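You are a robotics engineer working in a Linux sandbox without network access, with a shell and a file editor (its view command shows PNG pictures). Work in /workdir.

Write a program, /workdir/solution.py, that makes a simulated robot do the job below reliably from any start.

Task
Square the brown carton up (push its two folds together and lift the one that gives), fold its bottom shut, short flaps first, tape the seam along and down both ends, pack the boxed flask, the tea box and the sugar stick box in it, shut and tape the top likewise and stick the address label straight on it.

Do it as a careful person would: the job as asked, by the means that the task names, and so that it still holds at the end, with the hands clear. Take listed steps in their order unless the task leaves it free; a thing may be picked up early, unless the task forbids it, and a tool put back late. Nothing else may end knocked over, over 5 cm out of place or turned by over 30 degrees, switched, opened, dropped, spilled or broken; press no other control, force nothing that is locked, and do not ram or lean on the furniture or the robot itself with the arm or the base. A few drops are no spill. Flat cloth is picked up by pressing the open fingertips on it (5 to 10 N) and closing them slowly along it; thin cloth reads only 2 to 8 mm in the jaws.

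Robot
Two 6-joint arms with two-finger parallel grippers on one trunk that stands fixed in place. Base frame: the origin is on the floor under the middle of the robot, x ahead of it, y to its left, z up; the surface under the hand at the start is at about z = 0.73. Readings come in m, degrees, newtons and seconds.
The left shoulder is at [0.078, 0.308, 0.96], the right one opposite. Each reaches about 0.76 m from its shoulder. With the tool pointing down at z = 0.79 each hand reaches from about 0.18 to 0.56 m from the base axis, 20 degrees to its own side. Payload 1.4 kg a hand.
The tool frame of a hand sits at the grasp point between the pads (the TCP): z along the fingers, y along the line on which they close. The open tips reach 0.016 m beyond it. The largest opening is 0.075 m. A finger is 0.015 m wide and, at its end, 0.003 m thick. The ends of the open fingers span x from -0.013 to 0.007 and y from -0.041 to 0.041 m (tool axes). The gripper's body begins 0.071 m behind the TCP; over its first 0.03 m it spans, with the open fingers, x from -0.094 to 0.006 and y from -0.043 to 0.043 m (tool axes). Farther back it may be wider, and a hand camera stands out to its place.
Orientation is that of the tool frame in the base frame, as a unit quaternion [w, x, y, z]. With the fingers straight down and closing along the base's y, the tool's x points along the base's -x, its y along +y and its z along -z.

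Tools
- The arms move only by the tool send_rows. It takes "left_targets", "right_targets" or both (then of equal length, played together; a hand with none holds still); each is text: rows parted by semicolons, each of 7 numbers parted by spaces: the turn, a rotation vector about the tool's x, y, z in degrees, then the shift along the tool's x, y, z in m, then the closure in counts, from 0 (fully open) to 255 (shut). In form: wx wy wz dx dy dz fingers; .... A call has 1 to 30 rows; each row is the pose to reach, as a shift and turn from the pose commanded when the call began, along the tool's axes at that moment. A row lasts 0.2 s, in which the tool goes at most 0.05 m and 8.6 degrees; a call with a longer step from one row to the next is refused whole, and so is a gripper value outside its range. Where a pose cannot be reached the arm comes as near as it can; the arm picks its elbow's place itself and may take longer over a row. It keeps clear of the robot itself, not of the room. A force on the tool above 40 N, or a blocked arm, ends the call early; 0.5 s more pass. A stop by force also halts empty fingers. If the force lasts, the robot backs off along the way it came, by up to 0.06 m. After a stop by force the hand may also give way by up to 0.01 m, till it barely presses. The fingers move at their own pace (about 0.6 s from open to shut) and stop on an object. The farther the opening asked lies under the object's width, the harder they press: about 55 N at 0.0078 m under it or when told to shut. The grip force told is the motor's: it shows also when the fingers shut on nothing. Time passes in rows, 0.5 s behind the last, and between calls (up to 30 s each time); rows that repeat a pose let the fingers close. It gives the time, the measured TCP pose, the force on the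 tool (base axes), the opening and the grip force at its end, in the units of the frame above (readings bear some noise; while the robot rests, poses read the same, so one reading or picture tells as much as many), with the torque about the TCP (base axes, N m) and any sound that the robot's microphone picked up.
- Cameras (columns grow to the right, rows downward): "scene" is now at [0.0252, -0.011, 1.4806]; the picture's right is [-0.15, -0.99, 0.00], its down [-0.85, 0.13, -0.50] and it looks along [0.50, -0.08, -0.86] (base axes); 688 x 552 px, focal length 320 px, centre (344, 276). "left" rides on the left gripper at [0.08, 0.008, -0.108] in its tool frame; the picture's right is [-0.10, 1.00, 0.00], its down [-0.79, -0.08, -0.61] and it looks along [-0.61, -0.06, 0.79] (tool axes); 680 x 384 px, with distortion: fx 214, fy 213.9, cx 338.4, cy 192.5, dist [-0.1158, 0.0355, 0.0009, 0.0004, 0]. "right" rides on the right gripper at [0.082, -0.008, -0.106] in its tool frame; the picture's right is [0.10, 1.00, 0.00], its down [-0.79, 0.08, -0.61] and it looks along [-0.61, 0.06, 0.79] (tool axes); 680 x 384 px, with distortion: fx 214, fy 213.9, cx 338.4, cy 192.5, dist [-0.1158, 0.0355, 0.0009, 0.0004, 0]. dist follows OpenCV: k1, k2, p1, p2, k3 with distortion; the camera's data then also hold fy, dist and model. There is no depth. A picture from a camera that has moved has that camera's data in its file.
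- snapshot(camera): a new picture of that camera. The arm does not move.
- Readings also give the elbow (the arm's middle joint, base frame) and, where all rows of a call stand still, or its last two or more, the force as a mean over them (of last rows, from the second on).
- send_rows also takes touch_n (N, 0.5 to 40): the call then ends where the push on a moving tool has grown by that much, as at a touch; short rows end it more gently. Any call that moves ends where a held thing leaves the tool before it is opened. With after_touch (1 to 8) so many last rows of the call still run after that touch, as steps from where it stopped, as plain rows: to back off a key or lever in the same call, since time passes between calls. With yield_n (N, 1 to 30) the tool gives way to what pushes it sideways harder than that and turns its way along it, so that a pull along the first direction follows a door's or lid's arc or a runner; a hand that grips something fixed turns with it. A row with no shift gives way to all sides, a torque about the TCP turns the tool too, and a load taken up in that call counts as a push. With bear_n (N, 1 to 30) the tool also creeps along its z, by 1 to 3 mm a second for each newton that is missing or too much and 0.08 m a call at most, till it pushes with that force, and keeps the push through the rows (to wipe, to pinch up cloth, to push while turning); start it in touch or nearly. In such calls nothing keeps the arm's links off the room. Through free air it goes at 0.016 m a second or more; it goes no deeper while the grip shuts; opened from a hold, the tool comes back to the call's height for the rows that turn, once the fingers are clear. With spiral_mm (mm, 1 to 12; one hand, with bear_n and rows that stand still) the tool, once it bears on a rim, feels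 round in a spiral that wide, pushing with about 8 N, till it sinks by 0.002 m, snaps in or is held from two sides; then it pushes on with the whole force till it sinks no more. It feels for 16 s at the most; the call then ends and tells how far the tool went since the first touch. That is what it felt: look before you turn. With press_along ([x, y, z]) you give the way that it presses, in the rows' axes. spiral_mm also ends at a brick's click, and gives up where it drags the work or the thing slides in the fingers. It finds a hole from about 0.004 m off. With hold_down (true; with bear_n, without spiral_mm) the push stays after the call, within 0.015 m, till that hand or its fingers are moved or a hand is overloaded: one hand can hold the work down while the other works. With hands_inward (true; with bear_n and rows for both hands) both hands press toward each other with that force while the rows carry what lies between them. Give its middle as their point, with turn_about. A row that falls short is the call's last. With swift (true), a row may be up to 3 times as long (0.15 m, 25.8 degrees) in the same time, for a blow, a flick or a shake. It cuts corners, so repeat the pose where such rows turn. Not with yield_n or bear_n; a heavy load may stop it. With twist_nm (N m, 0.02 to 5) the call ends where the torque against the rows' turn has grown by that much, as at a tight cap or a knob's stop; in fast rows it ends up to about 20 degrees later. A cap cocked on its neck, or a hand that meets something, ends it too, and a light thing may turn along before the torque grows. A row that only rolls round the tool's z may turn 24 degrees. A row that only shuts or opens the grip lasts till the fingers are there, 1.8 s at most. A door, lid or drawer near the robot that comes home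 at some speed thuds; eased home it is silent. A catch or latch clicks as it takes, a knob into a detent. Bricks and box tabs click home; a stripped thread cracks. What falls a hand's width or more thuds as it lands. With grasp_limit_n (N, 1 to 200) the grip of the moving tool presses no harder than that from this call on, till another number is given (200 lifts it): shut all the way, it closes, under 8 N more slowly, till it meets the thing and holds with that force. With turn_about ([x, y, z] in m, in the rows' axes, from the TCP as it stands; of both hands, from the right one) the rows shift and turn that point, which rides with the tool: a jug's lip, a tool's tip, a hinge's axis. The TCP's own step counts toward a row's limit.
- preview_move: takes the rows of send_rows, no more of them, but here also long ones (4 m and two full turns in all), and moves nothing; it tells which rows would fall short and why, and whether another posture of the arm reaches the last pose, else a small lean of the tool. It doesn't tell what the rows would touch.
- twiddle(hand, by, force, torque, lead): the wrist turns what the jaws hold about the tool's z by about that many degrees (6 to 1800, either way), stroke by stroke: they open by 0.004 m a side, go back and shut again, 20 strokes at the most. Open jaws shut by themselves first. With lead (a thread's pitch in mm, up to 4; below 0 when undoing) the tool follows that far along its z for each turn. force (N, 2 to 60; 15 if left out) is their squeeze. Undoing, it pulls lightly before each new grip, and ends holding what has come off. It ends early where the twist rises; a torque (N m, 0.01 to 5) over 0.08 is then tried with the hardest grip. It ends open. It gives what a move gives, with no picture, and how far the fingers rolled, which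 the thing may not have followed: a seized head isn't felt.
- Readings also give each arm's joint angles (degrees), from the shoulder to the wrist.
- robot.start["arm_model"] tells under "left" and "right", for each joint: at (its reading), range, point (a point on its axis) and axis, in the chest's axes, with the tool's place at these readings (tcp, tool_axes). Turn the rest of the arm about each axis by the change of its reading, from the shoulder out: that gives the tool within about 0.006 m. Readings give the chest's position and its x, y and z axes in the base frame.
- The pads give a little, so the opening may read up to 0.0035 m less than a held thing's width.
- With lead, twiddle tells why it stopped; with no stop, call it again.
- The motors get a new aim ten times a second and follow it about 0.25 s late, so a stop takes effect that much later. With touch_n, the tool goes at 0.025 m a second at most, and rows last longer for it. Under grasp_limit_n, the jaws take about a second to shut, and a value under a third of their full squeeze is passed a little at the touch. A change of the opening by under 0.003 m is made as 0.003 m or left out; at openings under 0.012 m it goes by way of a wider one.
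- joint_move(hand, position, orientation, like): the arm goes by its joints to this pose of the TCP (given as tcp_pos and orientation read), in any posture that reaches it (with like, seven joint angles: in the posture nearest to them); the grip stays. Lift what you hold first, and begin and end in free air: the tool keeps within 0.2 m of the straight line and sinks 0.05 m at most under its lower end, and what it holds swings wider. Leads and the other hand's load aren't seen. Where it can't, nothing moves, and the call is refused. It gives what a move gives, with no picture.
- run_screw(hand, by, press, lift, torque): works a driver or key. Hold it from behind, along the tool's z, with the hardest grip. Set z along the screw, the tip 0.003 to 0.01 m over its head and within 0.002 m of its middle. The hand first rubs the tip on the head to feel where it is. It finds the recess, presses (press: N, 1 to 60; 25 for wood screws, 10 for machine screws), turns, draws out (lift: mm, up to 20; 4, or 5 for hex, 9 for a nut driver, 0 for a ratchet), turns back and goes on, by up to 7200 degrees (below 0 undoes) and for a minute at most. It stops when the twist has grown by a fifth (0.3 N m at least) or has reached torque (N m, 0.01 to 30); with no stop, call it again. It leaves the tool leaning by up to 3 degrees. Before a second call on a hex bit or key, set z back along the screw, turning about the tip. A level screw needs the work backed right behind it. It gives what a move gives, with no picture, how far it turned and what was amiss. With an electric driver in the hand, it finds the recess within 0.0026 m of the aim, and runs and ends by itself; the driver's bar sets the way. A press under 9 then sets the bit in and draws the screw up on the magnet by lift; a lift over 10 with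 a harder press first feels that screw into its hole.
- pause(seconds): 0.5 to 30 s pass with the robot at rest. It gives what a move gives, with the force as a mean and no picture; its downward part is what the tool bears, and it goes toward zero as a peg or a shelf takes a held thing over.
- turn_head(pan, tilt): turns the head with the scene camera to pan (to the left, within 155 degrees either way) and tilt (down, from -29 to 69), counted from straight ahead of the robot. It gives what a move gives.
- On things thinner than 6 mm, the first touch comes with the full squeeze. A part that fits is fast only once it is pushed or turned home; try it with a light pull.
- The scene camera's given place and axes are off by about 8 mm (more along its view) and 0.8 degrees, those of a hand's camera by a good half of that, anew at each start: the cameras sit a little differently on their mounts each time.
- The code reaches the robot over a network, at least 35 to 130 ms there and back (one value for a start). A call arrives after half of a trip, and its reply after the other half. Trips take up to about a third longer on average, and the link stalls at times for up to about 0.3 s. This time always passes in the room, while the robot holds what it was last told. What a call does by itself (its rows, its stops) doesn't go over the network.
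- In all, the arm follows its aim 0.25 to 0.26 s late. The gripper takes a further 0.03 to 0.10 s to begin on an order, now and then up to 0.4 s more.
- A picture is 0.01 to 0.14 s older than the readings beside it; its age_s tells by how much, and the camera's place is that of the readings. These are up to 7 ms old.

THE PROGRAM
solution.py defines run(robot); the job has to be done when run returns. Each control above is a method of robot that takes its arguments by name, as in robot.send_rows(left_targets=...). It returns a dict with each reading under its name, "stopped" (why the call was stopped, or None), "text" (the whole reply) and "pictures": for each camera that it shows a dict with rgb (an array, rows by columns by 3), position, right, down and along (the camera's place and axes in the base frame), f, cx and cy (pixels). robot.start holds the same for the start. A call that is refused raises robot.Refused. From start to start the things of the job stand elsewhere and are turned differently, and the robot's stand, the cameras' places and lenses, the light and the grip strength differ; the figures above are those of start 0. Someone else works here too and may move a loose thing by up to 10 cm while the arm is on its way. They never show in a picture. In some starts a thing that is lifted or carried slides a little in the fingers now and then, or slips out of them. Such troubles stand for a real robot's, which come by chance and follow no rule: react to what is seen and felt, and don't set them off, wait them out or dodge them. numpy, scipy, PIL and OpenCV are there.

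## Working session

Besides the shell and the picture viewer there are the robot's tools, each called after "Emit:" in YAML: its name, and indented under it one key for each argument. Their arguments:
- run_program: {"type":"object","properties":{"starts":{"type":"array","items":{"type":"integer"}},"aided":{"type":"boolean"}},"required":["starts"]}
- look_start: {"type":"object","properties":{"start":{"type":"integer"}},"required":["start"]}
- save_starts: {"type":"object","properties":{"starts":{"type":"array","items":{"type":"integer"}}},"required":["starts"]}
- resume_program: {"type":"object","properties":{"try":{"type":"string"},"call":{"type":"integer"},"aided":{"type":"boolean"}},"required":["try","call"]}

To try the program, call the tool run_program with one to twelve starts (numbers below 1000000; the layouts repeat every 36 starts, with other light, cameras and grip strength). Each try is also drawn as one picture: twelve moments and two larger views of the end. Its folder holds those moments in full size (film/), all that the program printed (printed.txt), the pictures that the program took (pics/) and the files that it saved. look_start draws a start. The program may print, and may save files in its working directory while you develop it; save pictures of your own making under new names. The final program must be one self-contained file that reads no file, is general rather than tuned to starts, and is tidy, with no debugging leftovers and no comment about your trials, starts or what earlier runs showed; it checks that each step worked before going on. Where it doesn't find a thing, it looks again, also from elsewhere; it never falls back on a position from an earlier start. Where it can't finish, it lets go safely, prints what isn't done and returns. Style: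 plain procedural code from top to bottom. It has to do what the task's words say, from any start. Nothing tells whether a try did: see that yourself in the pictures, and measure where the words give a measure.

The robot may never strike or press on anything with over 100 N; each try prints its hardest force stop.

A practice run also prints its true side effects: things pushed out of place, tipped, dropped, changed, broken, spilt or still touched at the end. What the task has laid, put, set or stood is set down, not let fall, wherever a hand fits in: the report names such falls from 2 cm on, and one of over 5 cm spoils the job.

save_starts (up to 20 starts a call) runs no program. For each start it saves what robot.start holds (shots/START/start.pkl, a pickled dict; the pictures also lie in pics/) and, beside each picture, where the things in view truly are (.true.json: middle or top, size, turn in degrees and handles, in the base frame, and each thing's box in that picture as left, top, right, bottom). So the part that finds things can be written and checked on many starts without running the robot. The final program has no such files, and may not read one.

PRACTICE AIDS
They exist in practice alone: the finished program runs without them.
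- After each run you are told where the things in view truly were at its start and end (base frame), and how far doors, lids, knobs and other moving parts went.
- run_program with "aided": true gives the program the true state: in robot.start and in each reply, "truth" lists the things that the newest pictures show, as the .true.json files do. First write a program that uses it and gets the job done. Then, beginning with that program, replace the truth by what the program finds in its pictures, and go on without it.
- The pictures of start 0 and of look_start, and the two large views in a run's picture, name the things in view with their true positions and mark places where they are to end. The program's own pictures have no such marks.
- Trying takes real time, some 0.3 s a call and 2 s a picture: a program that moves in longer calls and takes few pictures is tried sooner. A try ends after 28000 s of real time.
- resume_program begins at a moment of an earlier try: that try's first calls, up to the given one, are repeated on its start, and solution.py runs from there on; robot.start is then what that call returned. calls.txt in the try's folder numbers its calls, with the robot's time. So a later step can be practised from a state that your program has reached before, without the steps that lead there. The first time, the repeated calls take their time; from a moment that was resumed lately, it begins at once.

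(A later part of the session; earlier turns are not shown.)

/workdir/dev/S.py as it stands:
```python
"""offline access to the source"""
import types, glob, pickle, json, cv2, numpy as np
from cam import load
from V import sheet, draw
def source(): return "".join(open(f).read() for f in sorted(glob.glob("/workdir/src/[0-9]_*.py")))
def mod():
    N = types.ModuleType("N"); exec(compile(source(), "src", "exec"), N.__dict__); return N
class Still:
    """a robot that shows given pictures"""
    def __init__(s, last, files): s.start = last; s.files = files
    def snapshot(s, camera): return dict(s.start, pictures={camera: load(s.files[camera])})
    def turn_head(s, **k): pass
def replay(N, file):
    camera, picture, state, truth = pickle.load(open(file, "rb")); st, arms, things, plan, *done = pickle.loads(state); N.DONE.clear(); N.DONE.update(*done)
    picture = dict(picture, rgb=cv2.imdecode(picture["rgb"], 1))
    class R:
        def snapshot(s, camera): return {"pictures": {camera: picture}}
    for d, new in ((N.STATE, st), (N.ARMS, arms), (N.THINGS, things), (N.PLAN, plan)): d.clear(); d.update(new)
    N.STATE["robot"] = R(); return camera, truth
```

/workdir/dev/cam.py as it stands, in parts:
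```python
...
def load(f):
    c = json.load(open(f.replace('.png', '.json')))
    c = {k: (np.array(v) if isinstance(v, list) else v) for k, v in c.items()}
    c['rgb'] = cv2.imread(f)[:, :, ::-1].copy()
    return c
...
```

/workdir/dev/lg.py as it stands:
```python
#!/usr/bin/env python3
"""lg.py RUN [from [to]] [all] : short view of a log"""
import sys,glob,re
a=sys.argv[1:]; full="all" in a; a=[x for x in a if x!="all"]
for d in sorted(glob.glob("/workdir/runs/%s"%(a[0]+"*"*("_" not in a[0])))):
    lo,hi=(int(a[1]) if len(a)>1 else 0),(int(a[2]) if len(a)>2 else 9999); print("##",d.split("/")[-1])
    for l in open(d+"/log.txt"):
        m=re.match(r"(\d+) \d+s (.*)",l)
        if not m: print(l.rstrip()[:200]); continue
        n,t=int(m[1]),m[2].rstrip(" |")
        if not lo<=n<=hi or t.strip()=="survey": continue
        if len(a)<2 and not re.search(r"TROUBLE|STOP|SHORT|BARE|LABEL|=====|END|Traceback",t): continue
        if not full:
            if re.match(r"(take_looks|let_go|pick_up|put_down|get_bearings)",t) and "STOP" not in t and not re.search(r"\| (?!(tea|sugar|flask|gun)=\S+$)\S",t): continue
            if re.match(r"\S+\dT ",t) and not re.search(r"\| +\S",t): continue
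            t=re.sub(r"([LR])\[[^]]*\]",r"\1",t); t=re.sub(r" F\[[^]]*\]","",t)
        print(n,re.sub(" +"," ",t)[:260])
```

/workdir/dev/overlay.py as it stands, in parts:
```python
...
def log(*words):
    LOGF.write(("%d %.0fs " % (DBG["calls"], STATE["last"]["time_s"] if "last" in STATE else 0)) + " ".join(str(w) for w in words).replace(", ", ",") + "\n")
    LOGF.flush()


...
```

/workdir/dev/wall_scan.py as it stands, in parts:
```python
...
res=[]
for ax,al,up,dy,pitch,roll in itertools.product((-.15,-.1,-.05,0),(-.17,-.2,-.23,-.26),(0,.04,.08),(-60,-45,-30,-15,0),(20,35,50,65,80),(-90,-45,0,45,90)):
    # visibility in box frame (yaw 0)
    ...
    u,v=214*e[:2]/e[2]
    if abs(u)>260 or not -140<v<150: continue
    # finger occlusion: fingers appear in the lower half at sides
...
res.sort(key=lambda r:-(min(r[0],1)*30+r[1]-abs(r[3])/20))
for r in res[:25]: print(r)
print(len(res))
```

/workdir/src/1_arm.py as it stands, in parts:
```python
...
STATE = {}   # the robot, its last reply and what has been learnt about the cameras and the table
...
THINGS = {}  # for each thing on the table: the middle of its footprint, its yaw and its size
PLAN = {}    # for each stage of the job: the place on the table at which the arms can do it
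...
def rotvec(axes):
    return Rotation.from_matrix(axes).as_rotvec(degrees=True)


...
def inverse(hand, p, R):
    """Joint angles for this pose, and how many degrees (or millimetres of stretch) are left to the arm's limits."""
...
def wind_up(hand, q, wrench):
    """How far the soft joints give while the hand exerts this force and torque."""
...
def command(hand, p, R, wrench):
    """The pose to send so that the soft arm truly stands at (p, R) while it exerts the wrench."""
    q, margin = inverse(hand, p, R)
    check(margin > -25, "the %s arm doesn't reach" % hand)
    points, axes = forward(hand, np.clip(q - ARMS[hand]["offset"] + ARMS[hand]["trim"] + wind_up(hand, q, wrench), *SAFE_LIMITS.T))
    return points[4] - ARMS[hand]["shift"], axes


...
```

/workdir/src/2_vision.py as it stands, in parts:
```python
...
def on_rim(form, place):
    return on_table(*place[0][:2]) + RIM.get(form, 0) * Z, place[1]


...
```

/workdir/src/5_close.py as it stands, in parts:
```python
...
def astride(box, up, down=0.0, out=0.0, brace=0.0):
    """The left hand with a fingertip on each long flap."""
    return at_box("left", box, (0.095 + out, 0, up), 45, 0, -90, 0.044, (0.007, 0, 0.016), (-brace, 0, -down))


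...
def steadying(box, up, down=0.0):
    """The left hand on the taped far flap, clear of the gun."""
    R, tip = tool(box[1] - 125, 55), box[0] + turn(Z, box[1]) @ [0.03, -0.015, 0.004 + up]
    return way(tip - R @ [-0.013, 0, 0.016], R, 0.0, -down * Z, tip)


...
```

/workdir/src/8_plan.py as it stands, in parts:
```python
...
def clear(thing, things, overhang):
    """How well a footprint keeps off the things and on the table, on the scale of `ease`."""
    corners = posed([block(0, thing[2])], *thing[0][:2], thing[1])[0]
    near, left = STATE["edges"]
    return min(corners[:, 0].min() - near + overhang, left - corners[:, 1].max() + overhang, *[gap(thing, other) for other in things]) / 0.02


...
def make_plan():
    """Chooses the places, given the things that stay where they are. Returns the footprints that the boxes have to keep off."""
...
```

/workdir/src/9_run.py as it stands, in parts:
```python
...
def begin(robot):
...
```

View /workdir/v/a.png

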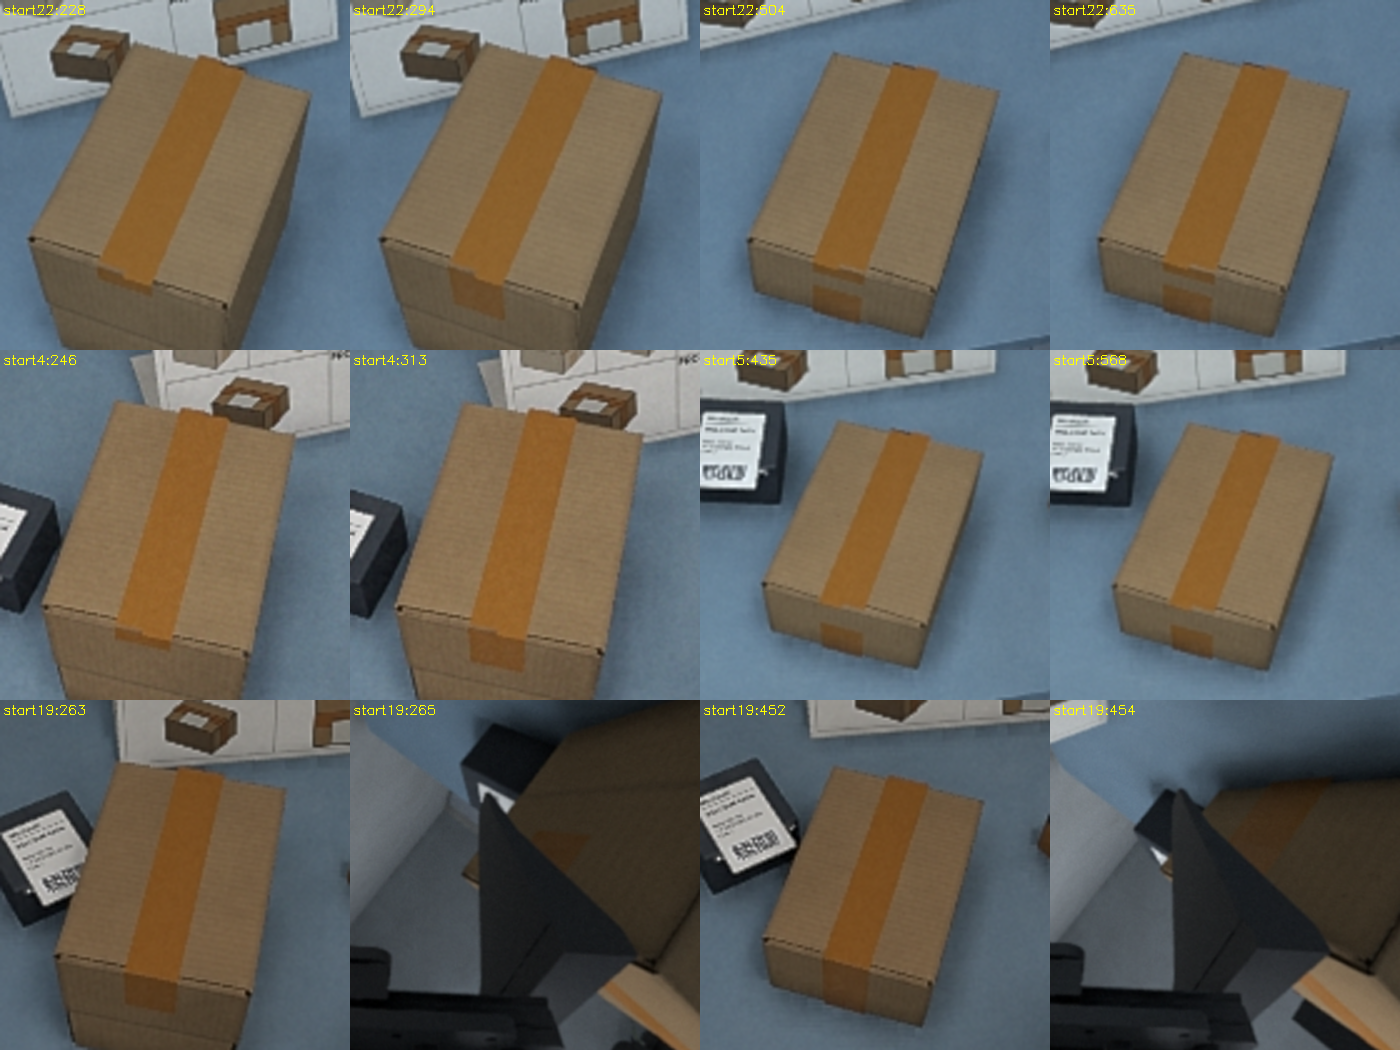

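```bash
cd /workdir; grep -n "def run_strip" solution.py; f(){ grep -E "^[0-9]+ [0-9]+s run_strip" runs/$1/log.txt | awk -v a=$2 -v b=$3 '$1>=a && $1<=b' | tail -$4 | sed -E 's/ [0-9]+s run_strip//; s/ o[0-9.]+//g; s/\|R\[[^]]*\]/|R/; s/gun=/g/; s/ +/ /g' | cut -c1-170; echo; }; f 099_start5 380 435 13; f 099_start22 180 228 12; f 099_start19 400 452 12
```

```text
1507:def run_strip(box, wall):
412:1519 |L[471,63,905] e[-2,1,-3] r1 F[-1,0,0] |R e[-6,3,-9] r4 F[1,-1,1] | 
413:1521 |R e[-8,5,-6] r5 F[2,-1,2] | g[468,-99,997,-31,89] rip 
414:1521 |R e[-6,3,-3] r4 F[2,0,2] | g[408,-67,995,-28,90] rip 
415:1521 |R e[-11,3,-17] r7 F[0,0,-1] | g[344,-37,969,-31,87] rip 
416:1522 |L[517,-84,858] e[1,2,3] r1 F[2,-1,0] |R e[-19,-5,-46] r12 F[1,0,-3] | g[334,-47,939,-39,81] 
417:1523 |L[513,-81,848] e[-2,5,3] r1 F[1,-1,17] |R e[-19,-5,-46] r12 F[1,2,-4] | 
418:1528 |L e[-2,5,3] r1 F[-1,1,18] |R e[20,-13,22] r9 F[-2,0,-2] | g[340,-31,977,-32,92] 
419:1529 |L e[-2,5,3] r1 F[-1,0,17] |R e[22,-20,16] r9 F[0,0,-5] | g[342,-37,988,-33,91] 
420:1530 |L e[-2,5,3] r1 F[-1,0,17] |R e[29,-12,48] r13 F[-1,0,2] | g[354,-25,970,-30,96] 
421:1531 |L e[-3,4,3] r1 F[0,0,17] |R e[26,-5,54] r14 F[-7,0,0] | g[393,-51,991,-27,95] 
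422:1532 |L e[-3,4,3] r1 F[-1,2,18] |R e[0,4,10] r1 F[1,0,-6] | g[334,-47,970,-34,88] 
423:1533 |L e[-3,4,3] r1 F[-1,2,17] |R e[-2,2,13] r1 F[-4,-1,-7] | g[354,-58,1044,-37,88] 
424:1535 |L[475,62,906] e[2,0,-2] r1 F[3,-2,0] |R e[-2,2,13] r1 F[-1,-1,-4] | 

206:1521 |R e[-6,1,-11] r3 F[-2,-1,1] | g[444,-66,1081,-28,90] rip,rip 
207:1521 |R e[-6,2,-8] r2 F[1,1,2] | g[382,-29,1078,-28,90] rip 
208:1521 |R e[-8,3,-6] r2 F[0,1,2] | g[322,5,1070,-27,91] rip 
209:1522 |L[497,-45,940] e[1,0,3] r0 F[4,-2,2] |R e[-14,-2,-38] r8 F[0,0,-2] | in=[477,-84,911,-30,0] g[313,-1,1035,-35,85] 
210:1523 |L[495,-42,933] e[-1,3,6] r1 F[-4,3,16] |R e[-14,-2,-39] r8 F[1,0,-2] | 
211:1528 |L e[0,4,6] r1 F[-2,2,16] |R e[8,-11,1] r4 F[-4,6,-3] | g[295,11,1037,-30,91] rip 
212:1529 |L e[0,3,6] r1 F[-1,0,16] |R e[11,-13,2] r5 F[-3,0,-4] | g[302,14,1056,-31,91] 
213:1530 |L e[0,3,6] r1 F[-1,1,16] |R e[26,-23,43] r13 F[0,3,4] | g[321,4,1052,-31,96] rip 
214:1531 |L e[1,5,6] r1 F[-2,1,18] |R e[29,-20,50] r15 F[-4,-1,-1] | g[372,-20,1074,-24,99] rip 
215:1532 |L e[0,5,6] r1 F[-3,2,17] |R e[-2,0,-1] r1 F[0,-1,-5] | g[312,3,1044,-26,91] snap 
216:1533 |L e[0,4,6] r1 F[-1,1,17] |R e[-5,0,1] r1 F[-2,-3,-8] | g[332,-10,1119,-24,92] 
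217:1535 |L[456,98,990] e[-1,-5,-1] r1 F[-2,1,-1] |R e[-4,0,2] r1 F[-2,-1,-5] | 

430:1521 |R e[-5,1,-1] r2 F[0,0,2] | g[380,-91,994,-19,93] rip 
431:1521 |R e[-4,2,1] r2 F[2,1,3] | g[324,-62,986,-21,93] rip 
432:1522 |L[490,-103,859] e[2,1,4] r1 F[1,-1,1] |R e[-4,2,1] r2 F[0,0,2] | 
433:1523 |L[486,-100,849] e[-2,5,5] r1 F[-2,3,17] |R e[-4,2,1] r2 F[0,1,3] | 
434:1526 |L e[-2,5,5] r1 F[-3,2,18] |R e[-15,-4,-37] r7 F[1,-1,-4] | g[294,-63,938,-28,86] 
435:1528 |L e[-2,5,5] r1 F[-1,2,17] |R e[5,-9,2] r3 F[-4,3,-4] | g[298,-40,947,-25,92] rip 
436:1529 |L e[-2,5,5] r1 F[-3,2,18] |R e[5,-9,-3] r3 F[-3,2,-7] | g[297,-42,959,-25,91] 
437:1530 |L e[-2,5,5] r1 F[-2,2,18] |R e[5,-10,-2] r3 F[-3,0,0] | g[298,-42,909,-26,91] rip,snap,rip 
438:1531 |L e[-2,5,5] r1 F[-3,2,18] |R e[3,-3,10] r4 F[-6,2,-6] | g[340,-55,936,-19,94] snap 
439:1532 |L e[-2,5,5] r1 F[-1,2,18] |R e[-2,1,0] r1 F[0,-1,-6] | g[310,-54,953,-21,93] 
440:1533 |L e[-2,5,5] r1 F[-2,2,18] |R e[-2,1,2] r1 F[-1,0,-6] | g[329,-69,1027,-16,93] 
441:1535 |L[443,41,906] e[0,-1,-2] r1 F[-2,1,0] |R e[-2,1,2] r1 F[-1,0,-5] | 
```

```bash
cd /workdir; python dev/lg.py 099_start7 330 362 all | sed -E 's/ F\[[^]]*\]//g' | cut -c1-190
```

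```text
## 099_start7
330  carton fold_long_flaps:1383 upright 0.82 [447,-149] 13 sh-1 err [-1,3] 2
331 fold_long_flaps:1384 |L[340,-70,910] e[-1,3,2] r0 o60.3 |R e[-6,-5,-11] r2 o0.0
332 fold_long_flaps:1386 |L[343,-71,911] e[3,2,4] r1 o2.6 |R e[-8,-4,-10] r3 o0.0
333 roll_long_flap:1352 |L[410,-57,864] e[1,0,5] r1 o2.6 |R e[-8,-4,-11] r2 o0.0 | flask=[499,-161,764,101,0] in=[439,-153,738,101,0] tea=[439,-139,758,101,0] sugar=[395,-221,755,-80,0] ft=7
334 fold_long_flaps:1389 |L e[2,0,5] r1 o2.6 |R[460,-241,983] e[0,0,0] r0 o0.0 | kt=81
335 hold_shut:1399 |L[363,-111,852] e[-2,-3,-2] r2 o2.6 | flask=[493,-128,764,144,0] in=[443,-163,738,144,0] tea=[434,-153,758,144,0] sugar=[457,-243,755,-37,0] kt=88 ft=77
336  carton hold_shut:1401 upright 0.81 [434,-158] 55 sh0 err [-9,5] 1
337 hold_shut:1402T |L e[-2,-2,-2] r2 o2.6 |R[460,-159,930] e[1,-2,-1] r1 o0.0
338 hold_shut:1403 |L e[-2,-2,-2] r2 o2.6 |R[460,-160,873] e[1,-2,2] r0 o0.0
339 hold_shut:1405 |L[362,-112,858] e[-2,-2,-1] r1 o2.6 |R[453,-158,852] e[-6,0,-6] r1 o0.0 | ft=72
340 hold_shut:1407 |L[311,-77,882] e[1,-1,-2] r0 o14.4 |R e[-6,1,-6] r1 o0.0
341 hold_shut:1408 |R[454,-156,848] e[-6,1,6] r1 o0.0
342  carton hold_shut:1409 upright 0.83 [443,-163] 55 sh0 err [0,-1] 1
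343 hold_shut:1410 |L[360,-108,869] e[1,-2,6] r1 o44.4 |R e[-6,1,6] r1 o0.0
344 hold_shut:1411 |L[348,-104,849] e[-11,1,-6] r3 o44.8 |R[465,-157,850] e[-3,6,9] r2 o0.0 | ft=88
345 hold_shut:1414 |L e[-11,1,-6] r3 o44.8 |R[465,-161,898] e[-2,1,-4] r0 o0.0
346 hold_shut:1415T |L e[-11,1,-6] r3 o44.8 |R[200,-562,1015] e[0,-2,-5] r0 o74.7
347  carton hold_shut:1417 upright 0.79 [435,-158] 56 sh1 err [-8,4] 2
348 pick_up:946T |L e[-11,1,-6] r3 o44.8 |R[408,-558,815] e[-1,-3,-1] r0 o74.7
349  find [gun 0.73 [424,-502] 54 err [0,1] 0]
350 pick_up:954 |L e[-11,1,-6] r3 o44.8 |R[409,-558,797] e[0,-3,1] r0 o74.7 | C=[392,-233,782,144,90]
351 pick_up:956 |L e[-11,1,-6] r3 o44.8 |R[406,-554,756] e[-2,1,0] r0 o74.7
352 pick_up:958 |L e[-11,1,-6] r3 o44.8 |R[408,-554,754] e[-1,0,-2] r0 o21.8
353 pick_up:964 |L e[-11,1,-6] r3 o44.8 |R[406,-552,823] e[-2,2,-8] r1 o21.8 | gun=[423,-502,828,56,0]
356 start_strip:1474T |L e[-11,1,-6] r3 o44.8 |R[604,-272,991] e[1,-2,-1] r0 o21.8 | gun=[612,-283,941,111,91]
357 start_strip:1475 |L e[-11,1,-6] r3 o44.8 |R[592,-263,966] e[1,-1,-6] r1 o21.8 | gun=[600,-276,915,135,90]
358 start_strip:1478 |L[359,-119,867] e[0,0,0] r0 o44.8 |R e[-3,-5,-26] r4 o21.8 | C=[389,-228,782,143,90] gun=[593,-280,896,170,88] kt=53 ft=65 rip STOP stopped in row 1 (left hand): the ar
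360 start_strip:1488 |L[349,-109,861] e[0,0,0] r0 o44.8 |R e[-3,-10,-42] r7 o21.8 | gun=[591,-286,880,-175,85] ft=74 snap STOP stopped in row 4 (left hand): the arm was blocked (hand on some
362 let_go:1006 |L[310,-74,910] e[-4,9,-11] r5 o59.6 |R e[-4,-10,-43] r8 o21.8 | C=[388,-223,782,141,90] sugar=[453,-237,755,-40,0] ft=52
```

```bash
cd /workdir; python dev/lg.py 099_start4 316 345 all | sed -E 's/ F\[[^]]*\]//g' | cut -c1-210;  python dev/lg.py 099_start10 70 126 | grep -v "^[0-9]*  *find$" | cut -c1-210; grep plan runs/099_start10/log.txt | head -3 | cut -c1-330
```

```text
## 099_start4
316 missing_tape:1558T |R[201,-560,1018] e[1,0,-2] r1 o74.9
316 ===== 4 lay it on its end real 768s
317  carton prepare:1878 bottom up 0.89 [456,-108] 68 sh-0 err [4,-2] -0
318  plan 2.9s
319  carton lay_on_end:1219 bottom up 0.89 [456,-108] 68 sh-0 err [4,-2] -0
320 lay_on_end:1225T |L[376,51,898] e[1,1,-1] r0 o75.0
321 lay_on_end:1225T |R[294,-167,913] e[1,0,1] r1 o74.9
322  carton confirm_carton:789 bottom up 0.89 [456,-108] 68 sh0 err [4,-2] -0
323 SHORT lay_on_end:1227 right row 2 (row 2: the arm would meet the robot's body; short by 0.003 m and 0.0 degrees)
324 SHORT lay_on_end:1227 right row 1 (row 1: the arm would meet the robot's body; short by 0.014 m and 0.0 degrees)
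324 lay_on_end:1227 |L[364,24,870] e[0,1,1] r0 o75.0 |R[299,-151,883] e[-5,-12,2] r0 o74.9
325 lay_on_end:1229 |L[366,15,870] e[8,6,1] r2 o75.0 |R[319,-120,886] e[9,6,5] r3 o75.0 | in=[464,-100,911,-22,0]
326 lay_on_end:1230 |L[457,-29,1004] e[-6,9,-26] r6 o75.0 |R[468,-173,1013] e[10,8,-16] r4 o75.0 | in=[571,-102,927,3,0]
327 lay_on_end:1231 |L[474,-34,1011] e[11,5,29] r5 o75.0 |R[482,-174,988] e[24,7,7] r6 o75.0 | in=[584,-98,918,6,0]
328 lay_on_end:1233 |L[464,11,1017] e[0,-1,-3] r0 o75.0 |R[456,-232,1020] e[-2,-1,2] r1 o74.9 | in=[605,-89,856,98,0]
329 lay_on_end:1235T |L[204,560,1018] e[4,0,-2] r1 o75.0 |R e[-2,-1,2] r1 o74.9 | C=[574,-181,853,98,88]
330 lay_on_end:1235T |R[198,-559,1018] e[-2,1,-2] r0 o74.9
332  carton recognise_carton:820 bottom up 0.83 [555,-102] 96 sh3 err [-50,-13] 88 bottom up:0.83 on end:0.82 upright:0.84
332 ===== 4 lay it on its end real 803s
333  carton prepare:1878 bottom up 0.82 [554,-102] 95 sh3 err [-51,-13] 87
334  plan on end=[410,-110]0(0.8) 1.2s
335  carton lay_on_end:1219 bottom up 0.83 [555,-102] 95 sh3 err [-50,-13] 87
336 lay_on_end:1225T |L[406,2,899] e[-3,1,0] r0 o75.0
337 lay_on_end:1225T |R[439,-230,912] e[1,0,0] r0 o74.9
338  carton confirm_carton:789 bottom up 0.82 [562,-117] 103 sh2 err [-43,-28] -85
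338 TROUBLE confirm_carton:790 the carton was moved
340 let_go:1006 |L[362,38,937] e[1,0,2] r0 o75.0
341 let_go:1006 |R[409,-272,960] e[-1,1,-3] r0 o74.9
342 stand_back:1928T |L[200,559,1021] e[0,-1,1] r1 o75.0
343 stand_back:1928T |R[202,-559,1016] e[2,1,-4] r0 o74.9
344  carton recognise_carton:820 bottom up 0.82 [554,-102] 96 sh3 err [-51,-13] 88 bottom up:0.82 on end:0.82 upright:0.84
344 ===== 4 lay it on its end real 827s
345  carton prepare:1878 bottom up 0.83 [555,-102] 96 sh3 err [-50,-13] 88
## 099_start10
77 drag:1029 |R e[1,1,1] r1 o75.2
78 drag:1033 |R e[-2,-1,1] r1 o74.8
79 drag:1034 |R e[-11,-2,1] r3 o74.8
80 drag:1035 |R e[-4,-1,-2] r1 o75.2
84  find [flat 0.76 [323,-298] -0]
84 TROUBLE confirm_carton:790 the carton was moved
88  carton recognise_carton:820 bottom up 0.66 [229,-226] 8 sh-0 err [-23,-7] 1 lying:0.77 bottom up:0.66
88 ===== 3 shut and tape the bottom real 182s
90  carton prepare:1878 bottom up 0.71 [251,-224] 8 sh1 err [-1,-5] 1 bottom up:0.71
91  survey [flask 0.76 [315,189] -46 err [-2,2] -0]
91  plan 7.5s
93  find [sugar 0.79 [436,182] -82 err [-4,1] -1]
109  find [gun 0.80 [511,-681] -5 err [11,-2] 2]
110 pick_up:954 |R e[1,-2,5] r1 o75.2 | pen=[824,-865,805,29,83]
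114  find [sugar 0.79 [451,209] -77 err [0,3] -0]
118 put_down:982 |R e[2,0,7] r0 o22.0 | in=[252,-222,823,-83,0] gun=[422,-503,767,65,1]
122  survey [gun 0.84 [423,-505] 67 err [0,-2] 2]
124  carton fold_short_flaps:1330 bottom up 0.67 [252,-224] 7 sh0 err [0,-2] 0 bottom up:0.67
125 TROUBLE square_by_short_flaps:1318 the left hand doesn't get there
126 TROUBLE command:209 the left arm doesn't reach
31 46s   plan gun=[420,-500]65(0.8) shut upright=[455,-190]5(0.8) tape upright=[460,-190]60(-0.1) shut bottom up=[395,-150]5(0.8) tape bottom up=[460,-130]55(-0.1) pack=[420,-60]35(0.8) on end=[430,-110]0(-0.1) square=[303,-298]-5(0.7) 17.9s
91 154s   plan 7.5s
```

```bash
cd /workdir; awk '$1>=74 && $1<=88' runs/099_start10/log.txt | sed -E 's/ F\[[^]]*\]//g' | cut -c1-170; grep -h -o "on end=[^ ]*" runs/099_start4/log.txt; cd dev; python ft.py flat 099_start10:76,82,84;  cat > off.py <<'E'
from S import *
import re
N=mod()
for r,k,kind in (("099_start7",347,0),("099_start19",None,0),("099_start22",None,0),("099_start5",None,0),("099_start4",None,0)):
    for l in open(f"../runs/{r}/log.txt"):
        m=re.match(r"(\d+) .*carton hold_shut:1417",l)
        if m:
            replay(N,f"../runs/{r}/dbg/look_{int(m[1]):03d}.pkl"); box=N.on_rim(N.STATE["form"],N.THINGS["carton"]); o=[]
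            for w in (N.astride(box,.004,15),N.astride(box,.004,16,0,2),N.steadying(box,0,15)):
                a=N.command("left",w[0],w[1],w[3]); b=N.command("left",w[0],w[1],0*w[3]); q=N.inverse("left",*w[:2])[0]
                o.append("%d mm %d deg"%(1000*np.linalg.norm(a[0]-b[0]),np.linalg.norm(N.rotvec(a[1]@b[1].T)))+" "+str(N.wind_up("left",q,w[3]).round().astype(int)))
            print(r,N.STATE["form"],o)
E
python off.py; grep -h -A1 "blocked" ../runs/099_start7/calls.txt | cut -c1-300 | head
```

```text
74 134s   survey  
75 136s drag:1027T |R[299,-299,810] e[-1,0,2] r1 o75.2 |  
76 136s   find 
77 138s drag:1029 |R[302,-298,774] e[1,1,1] r1 o75.2 |  
78 139s drag:1033 |R[299,-300,759] e[-2,-1,1] r1 o74.8 |  
79 141s drag:1034 |R[290,-300,759] e[-11,-2,1] r3 o74.8 |  
80 143s drag:1035 |R[297,-299,816] e[-4,-1,-2] r1 o75.2 |  
81 146s square_carton:1151T |R[203,-561,1019] e[3,-1,-1] r0 o75.2 |  
82 146s   survey  
83 149s drag:1027T |R[302,-298,810] e[1,1,2] r0 o75.2 |  
84 149s   find  [flat 0.76 [323,-298] -0]
84 149s TROUBLE confirm_carton:790 the carton was moved
86 152s let_go:1006 |R[291,-299,887] e[-1,0,-2] r0 o75.2 |  
87 154s stand_back:1928T |R[200,-562,1021] e[0,-2,1] r0 o75.2 |  
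88 154s   carton recognise_carton:820 bottom up 0.66 [229,-226] 8 sh-0 err [-23,-7] 1  lying:0.77 bottom up:0.66 
88 154s ===== 3 shut and tape the bottom real 182s
on end=[430,-110]0(-0.1)
on end=[410,-110]0(0.8)
099_start10 76 scene m0.73 [ 302. -299.] 7 
099_start10 82 scene m0.76 [ 304. -298.] 7 
099_start10 84 scene m0.76 [ 323. -298.] 0 
(840, 1680, 3)
099_start7 bottom up ['106 mm 20 deg [ 0  5  4 12 -2  0]', '101 mm 19 deg [ 0  5  4 10 -1  0]', '100 mm 18 deg [0 6 4 9 3 0]']
099_start7 upright ['115 mm 20 deg [ 0  5  4 12 -2  0]', '109 mm 19 deg [ 0  5  4 10 -2  0]', '116 mm 19 deg [ 0  6  4 10  3  0]']
099_start19 bottom up ['103 mm 19 deg [ 0  5  4 11 -4  0]', '100 mm 18 deg [ 0  5  4  9 -3  0]', '110 mm 20 deg [ 0  6  4 10  2  0]']
099_start19 upright ['115 mm 20 deg [ 0  5  4 11 -3  0]', '109 mm 19 deg [ 0  6  4 10 -2  0]', '120 mm 20 deg [ 0  6  4 10  2  0]']
099_start22 bottom up ['108 mm 20 deg [ 0  5  4 12 -2  0]', '103 mm 19 deg [ 0  5  4 10 -2  0]', '104 mm 19 deg [0 6 4 9 3 0]']
099_start22 upright ['116 mm 20 deg [ 0  5  4 11 -3  0]', '111 mm 19 deg [ 0  6  4 10 -2  0]', '119 mm 20 deg [ 0  6  4 10  2  0]']
099_start5 bottom up ['108 mm 20 deg [ 0  5  4 12 -2  0]', '103 mm 19 deg [ 0  5  4 10 -1  0]', '103 mm 18 deg [0 6 4 9 3 0]']
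099_start5 upright ['118 mm 20 deg [ 0  5  4 12 -2  0]', '112 mm 19 deg [ 0  6  4 10 -2  0]', '121 mm 20 deg [ 0  6  4 10  2  0]']
099_start4 bottom up ['101 mm 20 deg [ 0  5  4 11 -3  0]', '97 mm 18 deg [ 0  5  4  9 -3  0]', '104 mm 19 deg [ 0  6  4 10  2  0]']
```

View /workdir/v/a.png

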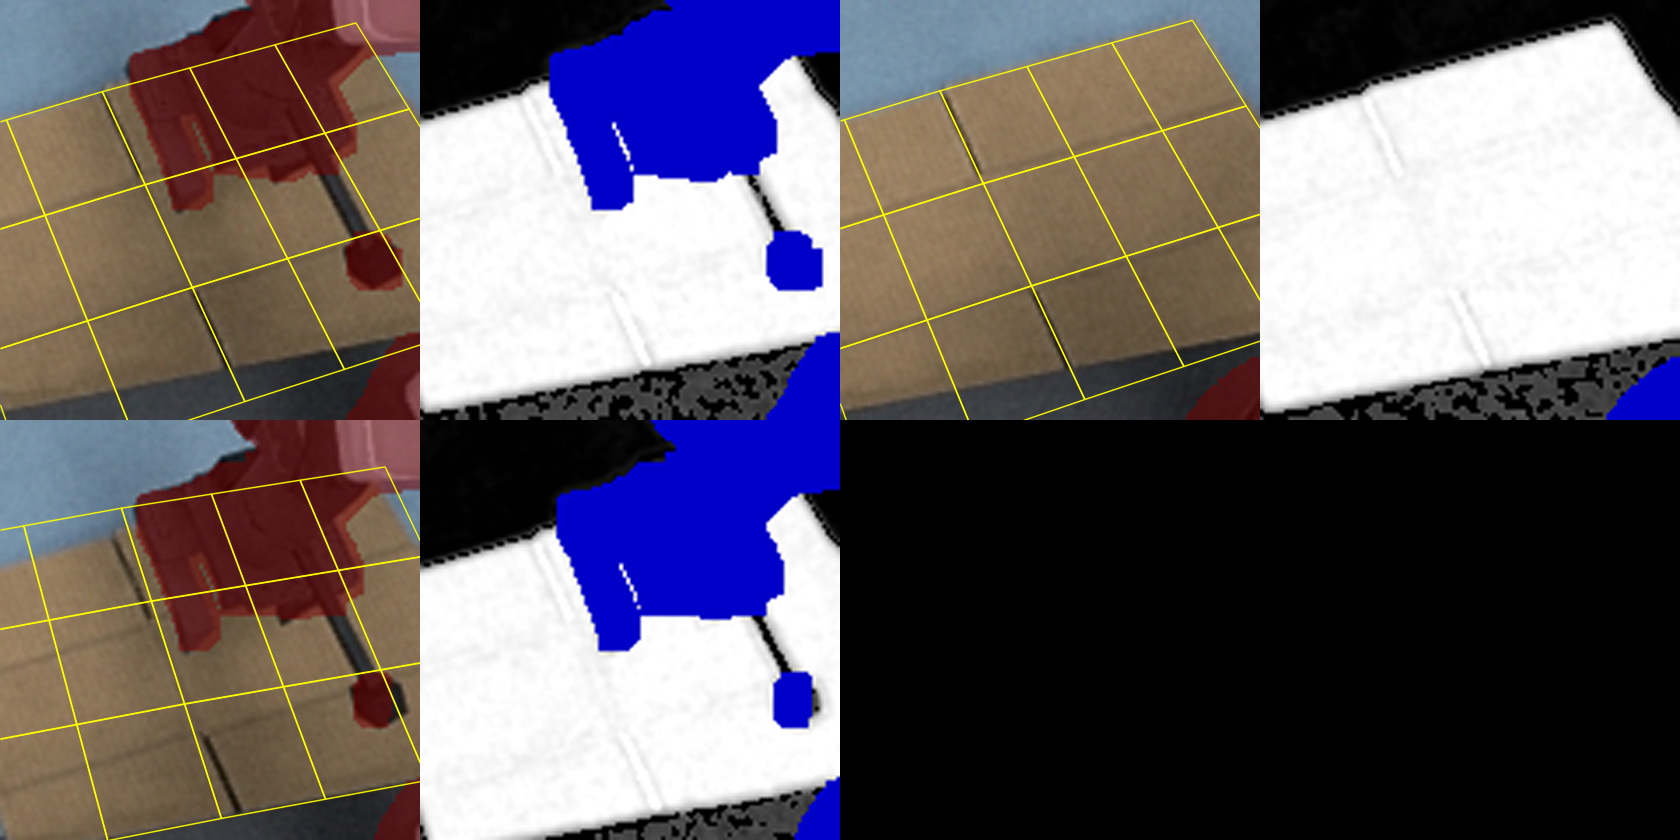

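```bash
cd /workdir; python dev/lg.py 099_start7 362 385 all | sed -E 's/ F\[[^]]*\]//g' | cut -c1-170; python dev/lg.py 099_start4 326 326 all | cut -c1-200; python dev/lg.py 098_start22 230 241 all | grep lay_on | sed -E 's/ F\[[^]]*\]//g' | cut -c1-170;  python dev/lg.py 099_start19 268 280 all | grep lay_on | sed -E 's/ F\[[^]]*\]//g' | cut -c1-170
```

```text
## 099_start7
362 let_go:1006 |L[310,-74,910] e[-4,9,-11] r5 o59.6 |R e[-4,-10,-43] r8 o21.8 | C=[388,-223,782,141,90] sugar=[453,-237,755,-40,0] ft=52
364 put_down:974T |R[419,-554,835] e[11,1,4] r3 o21.8 | gun=[434,-500,837,59,3]
367 put_down:978 |R[407,-558,777] e[-1,-3,6] r1 o21.8 | gun=[425,-505,778,57,4]
368 put_down:982 |R[410,-557,761] e[2,-2,9] r1 o21.8 | gun=[427,-505,764,56,3]
369 put_down:986 |R[410,-557,762] e[1,-2,6] r1 o46.6 | gun=[430,-508,759,58,0]
370 put_down:987 |R[409,-554,830] e[1,0,4] r1 o46.6
371 stand_back:1928T |L[209,559,1061] e[9,-1,41] r5 o74.7
371 TROUBLE stand_back:1928 the left hand doesn't get there
373 stand_back:1928T |R[202,-561,1021] e[2,-1,1] r0 o74.7 | flask=[494,-123,764,142,0] tea=[434,-145,758,141,0]
374 SHORT let_go:1006 left row 8 (row 8: joint 4 at its end (1 is at the shoulder); short by 0.007 m and 0.0 degrees)
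374 let_go:1006 |L[214,550,1143] e[19,10,5] r6 o74.7
375 stand_back:1928T |L[200,560,1022] e[0,0,2] r0 o74.7
377  carton recognise_carton:820 upright 0.80 [438,-152] 53 sh-2 upright:0.80
377 ===== 9 shut and tape the top real 944s
378  carton prepare:1878 upright 0.80 [438,-153] 52 sh-2
379  survey [gun 0.79 [426,-506] 61 err [-4,2] 3]
379  plan 0.3s
381  carton fold_long_flaps:1359 upright 0.81 [438,-153] 52 sh-2
382 fold_long_flaps:1360T |L[333,-23,916] e[2,1,0] r1 o59.6
383 fold_long_flaps:1361T |R[496,-176,949] e[66,0,-27] r20 o0.0
383 TROUBLE fold_long_flaps:1361 the right hand doesn't get there
385 let_go:1006 |L[280,-3,953] e[1,-2,1] r0 o74.7
## 099_start4
326 lay_on_end:1230 |L[457,-29,1004] e[-6,9,-26] r6 F[0,7,2] o75.0 |R[468,-173,1013] e[10,8,-16] r4 F[-4,-6,-1] o75.0 | in=[571,-102,927,3,0]
230  carton lay_on_end:1205 bottom up 0.87 [476,-86] 61 sh-2 err [3,-2] 2
231 lay_on_end:1211T |L[411,84,901] e[-3,2,2] r0 o74.5
232 lay_on_end:1211T |R[307,-126,911] e[1,-2,0] r1 o74.8
234 lay_on_end:1213 |L[399,55,872] e[-1,0,3] r0 o74.5 |R[321,-101,881] e[0,-3,-1] r0 o74.8
235 lay_on_end:1215 |L[392,43,869] e[-1,0,0] r1 o74.8 |R[330,-81,887] e[1,5,6] r2 o75.0 | kt=0
236 lay_on_end:1216 |L[462,-40,1024] e[-1,-2,-6] r1 o75.0 |R[456,-177,1028] e[-2,5,-1] r1 o75.0 | in=[527,-113,889,-35,0]
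237 lay_on_end:1217 |L[464,-43,991] e[1,-5,9] r2 o74.8 |R[462,-181,987] e[4,0,6] r1 o75.0 | in=[527,-109,857,91,0]
238 lay_on_end:1219 |L[463,9,1017] e[0,-2,-3] r1 o74.5 |R[458,-230,1018] e[-1,1,0] r0 o74.8
239 lay_on_end:1221T |L[200,559,1020] e[0,-1,0] r0 o74.5 |R e[0,1,0] r0 o74.8 | C=[483,-196,853,90,88]
240 lay_on_end:1221T |R[201,-560,1021] e[1,0,1] r1 o74.8
269  carton lay_on_end:1219 bottom up 0.88 [457,-126] 67 sh-0 err [3,-2] -0
270 lay_on_end:1225T |L[377,32,898] e[-1,-2,-1] r0 o75.0
271 lay_on_end:1225T |R[294,-181,914] e[1,2,3] r0 o74.9
273 lay_on_end:1227 |L[366,5,871] e[0,-2,2] r0 o75.0 |R[304,-156,881] e[-1,-1,-1] r0 o74.9
274 lay_on_end:1229 |L[360,-5,871] e[-1,2,2] r1 o75.0 |R[312,-140,884] e[2,1,3] r1 o75.0
275 lay_on_end:1230 |L[474,-37,1019] e[11,2,-11] r2 o75.0 |R[452,-179,1036] e[-6,2,7] r1 o75.0 | in=[577,-133,954,-22,0]
276 lay_on_end:1231 |L[473,-37,1004] e[10,2,22] r4 o75.0 |R[446,-183,1001] e[-13,-2,20] r3 o75.0 | in=[570,-139,951,-24,0] kt=5
277 lay_on_end:1233 |L[463,9,1017] e[0,-2,-3] r0 o75.0 |R[457,-228,1020] e[-1,3,1] r0 o74.9 | in=[603,-230,854,46,0] label=[583,-6,821,-71,0] kt=1
278 lay_on_end:1235T |L[204,560,1022] e[4,0,2] r0 o75.0 |R e[-1,3,2] r0 o74.9 | C=[510,-261,853,46,90]
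279 lay_on_end:1235T |R[204,-558,1023] e[4,2,3] r0 o74.9
```

```bash
cd /workdir/dev; cat > sq.py <<'E'
from S import *
from multiprocessing import Pool
L=pickle.load(open("layouts.pkl","rb"))
def one(s):
    N=mod(); last=pickle.load(open(f'../shots/{s}/start.pkl','rb'))
    class R: start=last
    N.begin(R()); N.THINGS.clear(); N.THINGS.update(L[s][1]); N.STATE["edges"]=L[s][0]; N.STATE["gun place"]=N.THINGS["gun"]
    N.make_plan(); a=(N.PLAN["square"],N.STATE["scores"]["square"]); sc=dict(N.STATE["scores"]); del N.PLAN["square"]; ch=N.choose
    N.choose=lambda st,x,y,yaw,turns,*r,**k: ch(st,x,y,yaw,(0,),*r,**k) if st=="square" else N.PLAN[st]
    N.make_plan(); b=(N.PLAN["square"],N.STATE["scores"]["square"]); f=N.THINGS["flat"]
    t=lambda p:"%d,%d,%d"%(*(p[0][:2]*100).round(),round(p[1]))
    return "%d (%s)>(%s)%.1f|(%s)%.1f"%(s,t(f),t(a[0]),a[1],t(b[0]),b[1])
if __name__=="__main__": print("  ".join(Pool(2).imap(one,range(36))))
E
export OMP_NUM_THREADS=1 OPENBLAS_NUM_THREADS=1; time python sq.py
```

```text
0 (45,-31,1)>(39,-25,5)0.7|(35,-25,1)0.7  1 (49,-20,-20)>(43,-14,15)0.8|(39,-26,-20)0.3  2 (53,-32,0)>(45,-24,0)0.8|(45,-24,0)0.8  3 (41,-28,-6)>(41,-16,15)0.8|(37,-22,-6)-0.0  4 (41,-34,-18)>(39,-34,-15)0.8|(39,-34,-18)0.7  5 (46,-25,-6)>(44,-17,5)0.8|(44,-21,-6)-0.0  6 (50,-24,-3)>(44,-16,5)0.5|(44,-20,-3)-0.0  7 (44,-24,5)>(42,-16,5)0.8|(44,-16,5)0.8  8 (50,-19,10)>(48,-15,10)-0.0|(48,-15,10)-0.0  9 (52,-15,-5)>(46,-11,15)0.1|(48,-17,-5)-0.4  10 (30,-30,7)>(36,-26,5)0.8|(34,-26,7)0.7  11 (41,-18,-5)>(41,-16,15)0.8|(29,-24,-5)0.4  12 (50,-31,20)>(40,-21,5)0.8|(42,-15,20)0.2  13 (47,-31,-3)>(33,-23,5)0.7|(31,-27,-3)0.4  14 (41,-18,-15)>(43,-12,15)0.8|(41,-16,-15)-0.1  15 (46,-36,9)>(40,-28,-5)0.8|(42,-20,9)0.7  16 (47,-28,-12)>(37,-28,-15)0.5|(35,-26,-12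)0.3  17 (49,-25,0)>(43,-19,0)0.8|(43,-19,0)0.8  18 (51,-26,17)>(47,-18,5)0.8|(45,-12,17)0.3  19 (43,-34,2)>(39,-26,5)0.7|(33,-24,2)0.7  20 (53,-25,0)>(47,-19,5)0.8|(43,-21,0)0.8  21 (53,-32,6)>(47,-18,6)0.8|(47,-18,6)0.8  22 (45,-25,5)>(41,-15,5)0.6|(41,-15,5)0.6  23 (41,-16,4)>(45,-10,15)0.5|(43,-14,4)-0.1  24 (44,-21,10)>(44,-17,10)0.8|(44,-17,10)0.8  25 (40,-18,3)>(44,-10,15)0.2|(40,-14,3)-0.2  26 (46,-18,10)>(44,-12,15)0.8|(42,-12,10)0.4  27 (49,-30,21)>(43,-22,5)0.8|(45,-16,21)-0.6  28 (53,-30,0)>(45,-24,0)0.8|(45,-24,0)0.8  29 (43,-25,0)>(41,-15,15)0.8|(37,-19,0)0.4  30 (48,-35,0)>(40,-27,0)0.8|(40,-27,0)0.8  31 (45,-28,0)>(45,-20,5)0.8|(45,-20,0)0.7  32 (49,-35,0)>(43,-25,0)0.8|(43,-25,0)0.8  33 (48,-33,-26)>(40,-21,5)0.8|(40,-31,-26)-1.5  34 (45,-21,13)>(41,-15,15)0.8|(41,-11,13)0.8  35 (52,-30,-28)>(44,-30,-15)0.8|(42,-22,-28)-1.0
real	3m13.031s
user	6m20.168s
sys	0m0.128s
```

```bash
cd /workdir/dev; sed -i 's/if abs(u)>260 or not -140<v<150: continue/if abs(u)>250 or not (-150<v<-30 or (abs(u+15)<35 and -150<v<60)): continue/; s/(0,.04,.08),(-60,-45,-30,-15,0)/(-.03,0,.04,.08),(-45,-30,-15,0,15)/; s/for r in res\[:25\]: print(r)/for r in res[:14]: print([float(x) for x in r])/' wall_scan.py; OMP_NUM_THREADS=1 python wall_scan.py; cd ..;  python dev/lg.py 099_start5 304 335 all | grep -E "pack:|TROUBLE|find \[" | cut -c1-170; for s in 22 19 7; do python dev/lg.py 099_start$s 0 999 all | grep -E "pack:16(6[0-9]).*sugar=" | tail -3 | sed -E 's/ F\[[^]]*\]//g' | cut -c1-150; done
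```

```text
[1.0, 33.0, 0.15, 145.0, -89.0, 0.0, -0.2, 0.04, 0.0, 20.0, 0.0]
[1.0, 32.0, 0.21, 154.0, -33.0, 0.0, -0.2, 0.08, -15.0, 35.0, -45.0]
[0.88, 27.0, 0.25, 13.0, 54.0, -0.1, -0.2, 0.0, -15.0, 65.0, -45.0]
[1.0, 33.0, 0.15, 243.0, -88.0, 0.0, -0.23, 0.04, -15.0, 20.0, 0.0]
[1.0, 32.0, 0.21, 233.0, -75.0, -0.05, -0.26, 0.04, -15.0, 20.0, 0.0]
[1.0, 24.0, 0.27, 103.0, -32.0, -0.1, -0.2, 0.08, -15.0, 20.0, -45.0]
[1.0, 23.0, 0.14, 93.0, -94.0, 0.0, -0.17, 0.04, 0.0, 20.0, 0.0]
[1.0, 23.0, 0.21, 100.0, -59.0, 0.0, -0.17, 0.08, -15.0, 50.0, -45.0]
[1.0, 26.0, 0.17, 165.0, -55.0, 0.0, -0.17, 0.08, -15.0, 20.0, -45.0]
[0.9, 25.0, 0.2, 90.0, -32.0, -0.05, -0.2, 0.0, 0.0, 20.0, 0.0]
[0.78, 25.0, 0.25, 19.0, 46.0, -0.1, -0.2, -0.03, -15.0, 35.0, -45.0]
[1.0, 24.0, 0.19, 131.0, -60.0, 0.0, -0.17, 0.08, -15.0, 35.0, -45.0]
[1.0, 25.0, 0.19, 180.0, -79.0, -0.05, -0.23, 0.04, -15.0, 20.0, 0.0]
[1.0, 24.0, 0.2, 203.0, -149.0, -0.05, -0.23, 0.08, -15.0, 20.0, 0.0]
18
307  find [sugar 0.91 [419,267] -16 err [-1,-2] 0]
310 TROUBLE pick_up:959 the sugar isn't in the jaws
318  find [sugar 0.90 [431,334] -12 err [0,1] -0]
324  carton pack:1648 upright 0.83 [414,-52] 36 sh0 err [2,3] 1
325 pack:1653T |L[449,-100,993] e[0,0,-1] r0 F[-7,6,-5] o44.3 | sugar=[439,-90,979,-54,1]
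327 pack:1655 |L[449,-99,962] e[0,1,-6] r1 F[-3,2,-3] o44.3 | sugar=[439,-90,948,-54,2]
328 pack:1658 |L[412,-128,844] e[0,-1,10] r1 F[-5,4,0] o44.3 | sugar=[401,-120,830,-55,19]
329 pack:1659 |L[414,-134,795] e[5,-5,16] r2 F[2,-1,1] o44.3 | sugar=[406,-124,782,-55,19]
330 pack:1661 |L[417,-135,791] e[5,-7,21] r3 F[-1,1,4] o44.3 | tea=[418,-54,758,-55,0] sugar=[407,-127,778,-55,19]
331 pack:1665 |L[421,-120,815] e[-2,-1,1] r0 F[-6,5,-1] o51.3 | tea=[415,-50,758,-55,0] sugar=[403,-130,755,-55,0]
332 pack:1670 |L[450,-102,999] e[1,-1,11] r2 F[-4,3,-2] o39.4
333 pack:1671T |L[203,560,1020] e[3,0,0] r0 F[2,1,0] o75.0
397 pack:1661 |L[410,-109,787] e[3,-10,17] r3 o44.2 | sugar=[402,-102,773,127,20]
398 pack:1665 |L[414,-93,815] e[-4,-2,0] r0 o51.2 | tea=[407,-16,758,124,0] sugar=[400,-105,755,128,0]
347 pack:1665 |L[386,-79,807] e[-3,2,-7] r0 o51.3 | tea=[383,-6,758,123,0] sugar=[372,-95,755,-58,0]
296 pack:1661 |L[355,-94,784] e[7,-8,14] r3 o44.0 | sugar=[340,-90,768,-60,19]
297 pack:1665 |L[357,-77,807] e[-3,1,-8] r1 o51.1 | tea=[352,-1,758,119,0] sugar=[337,-93,755,-61,0]
```

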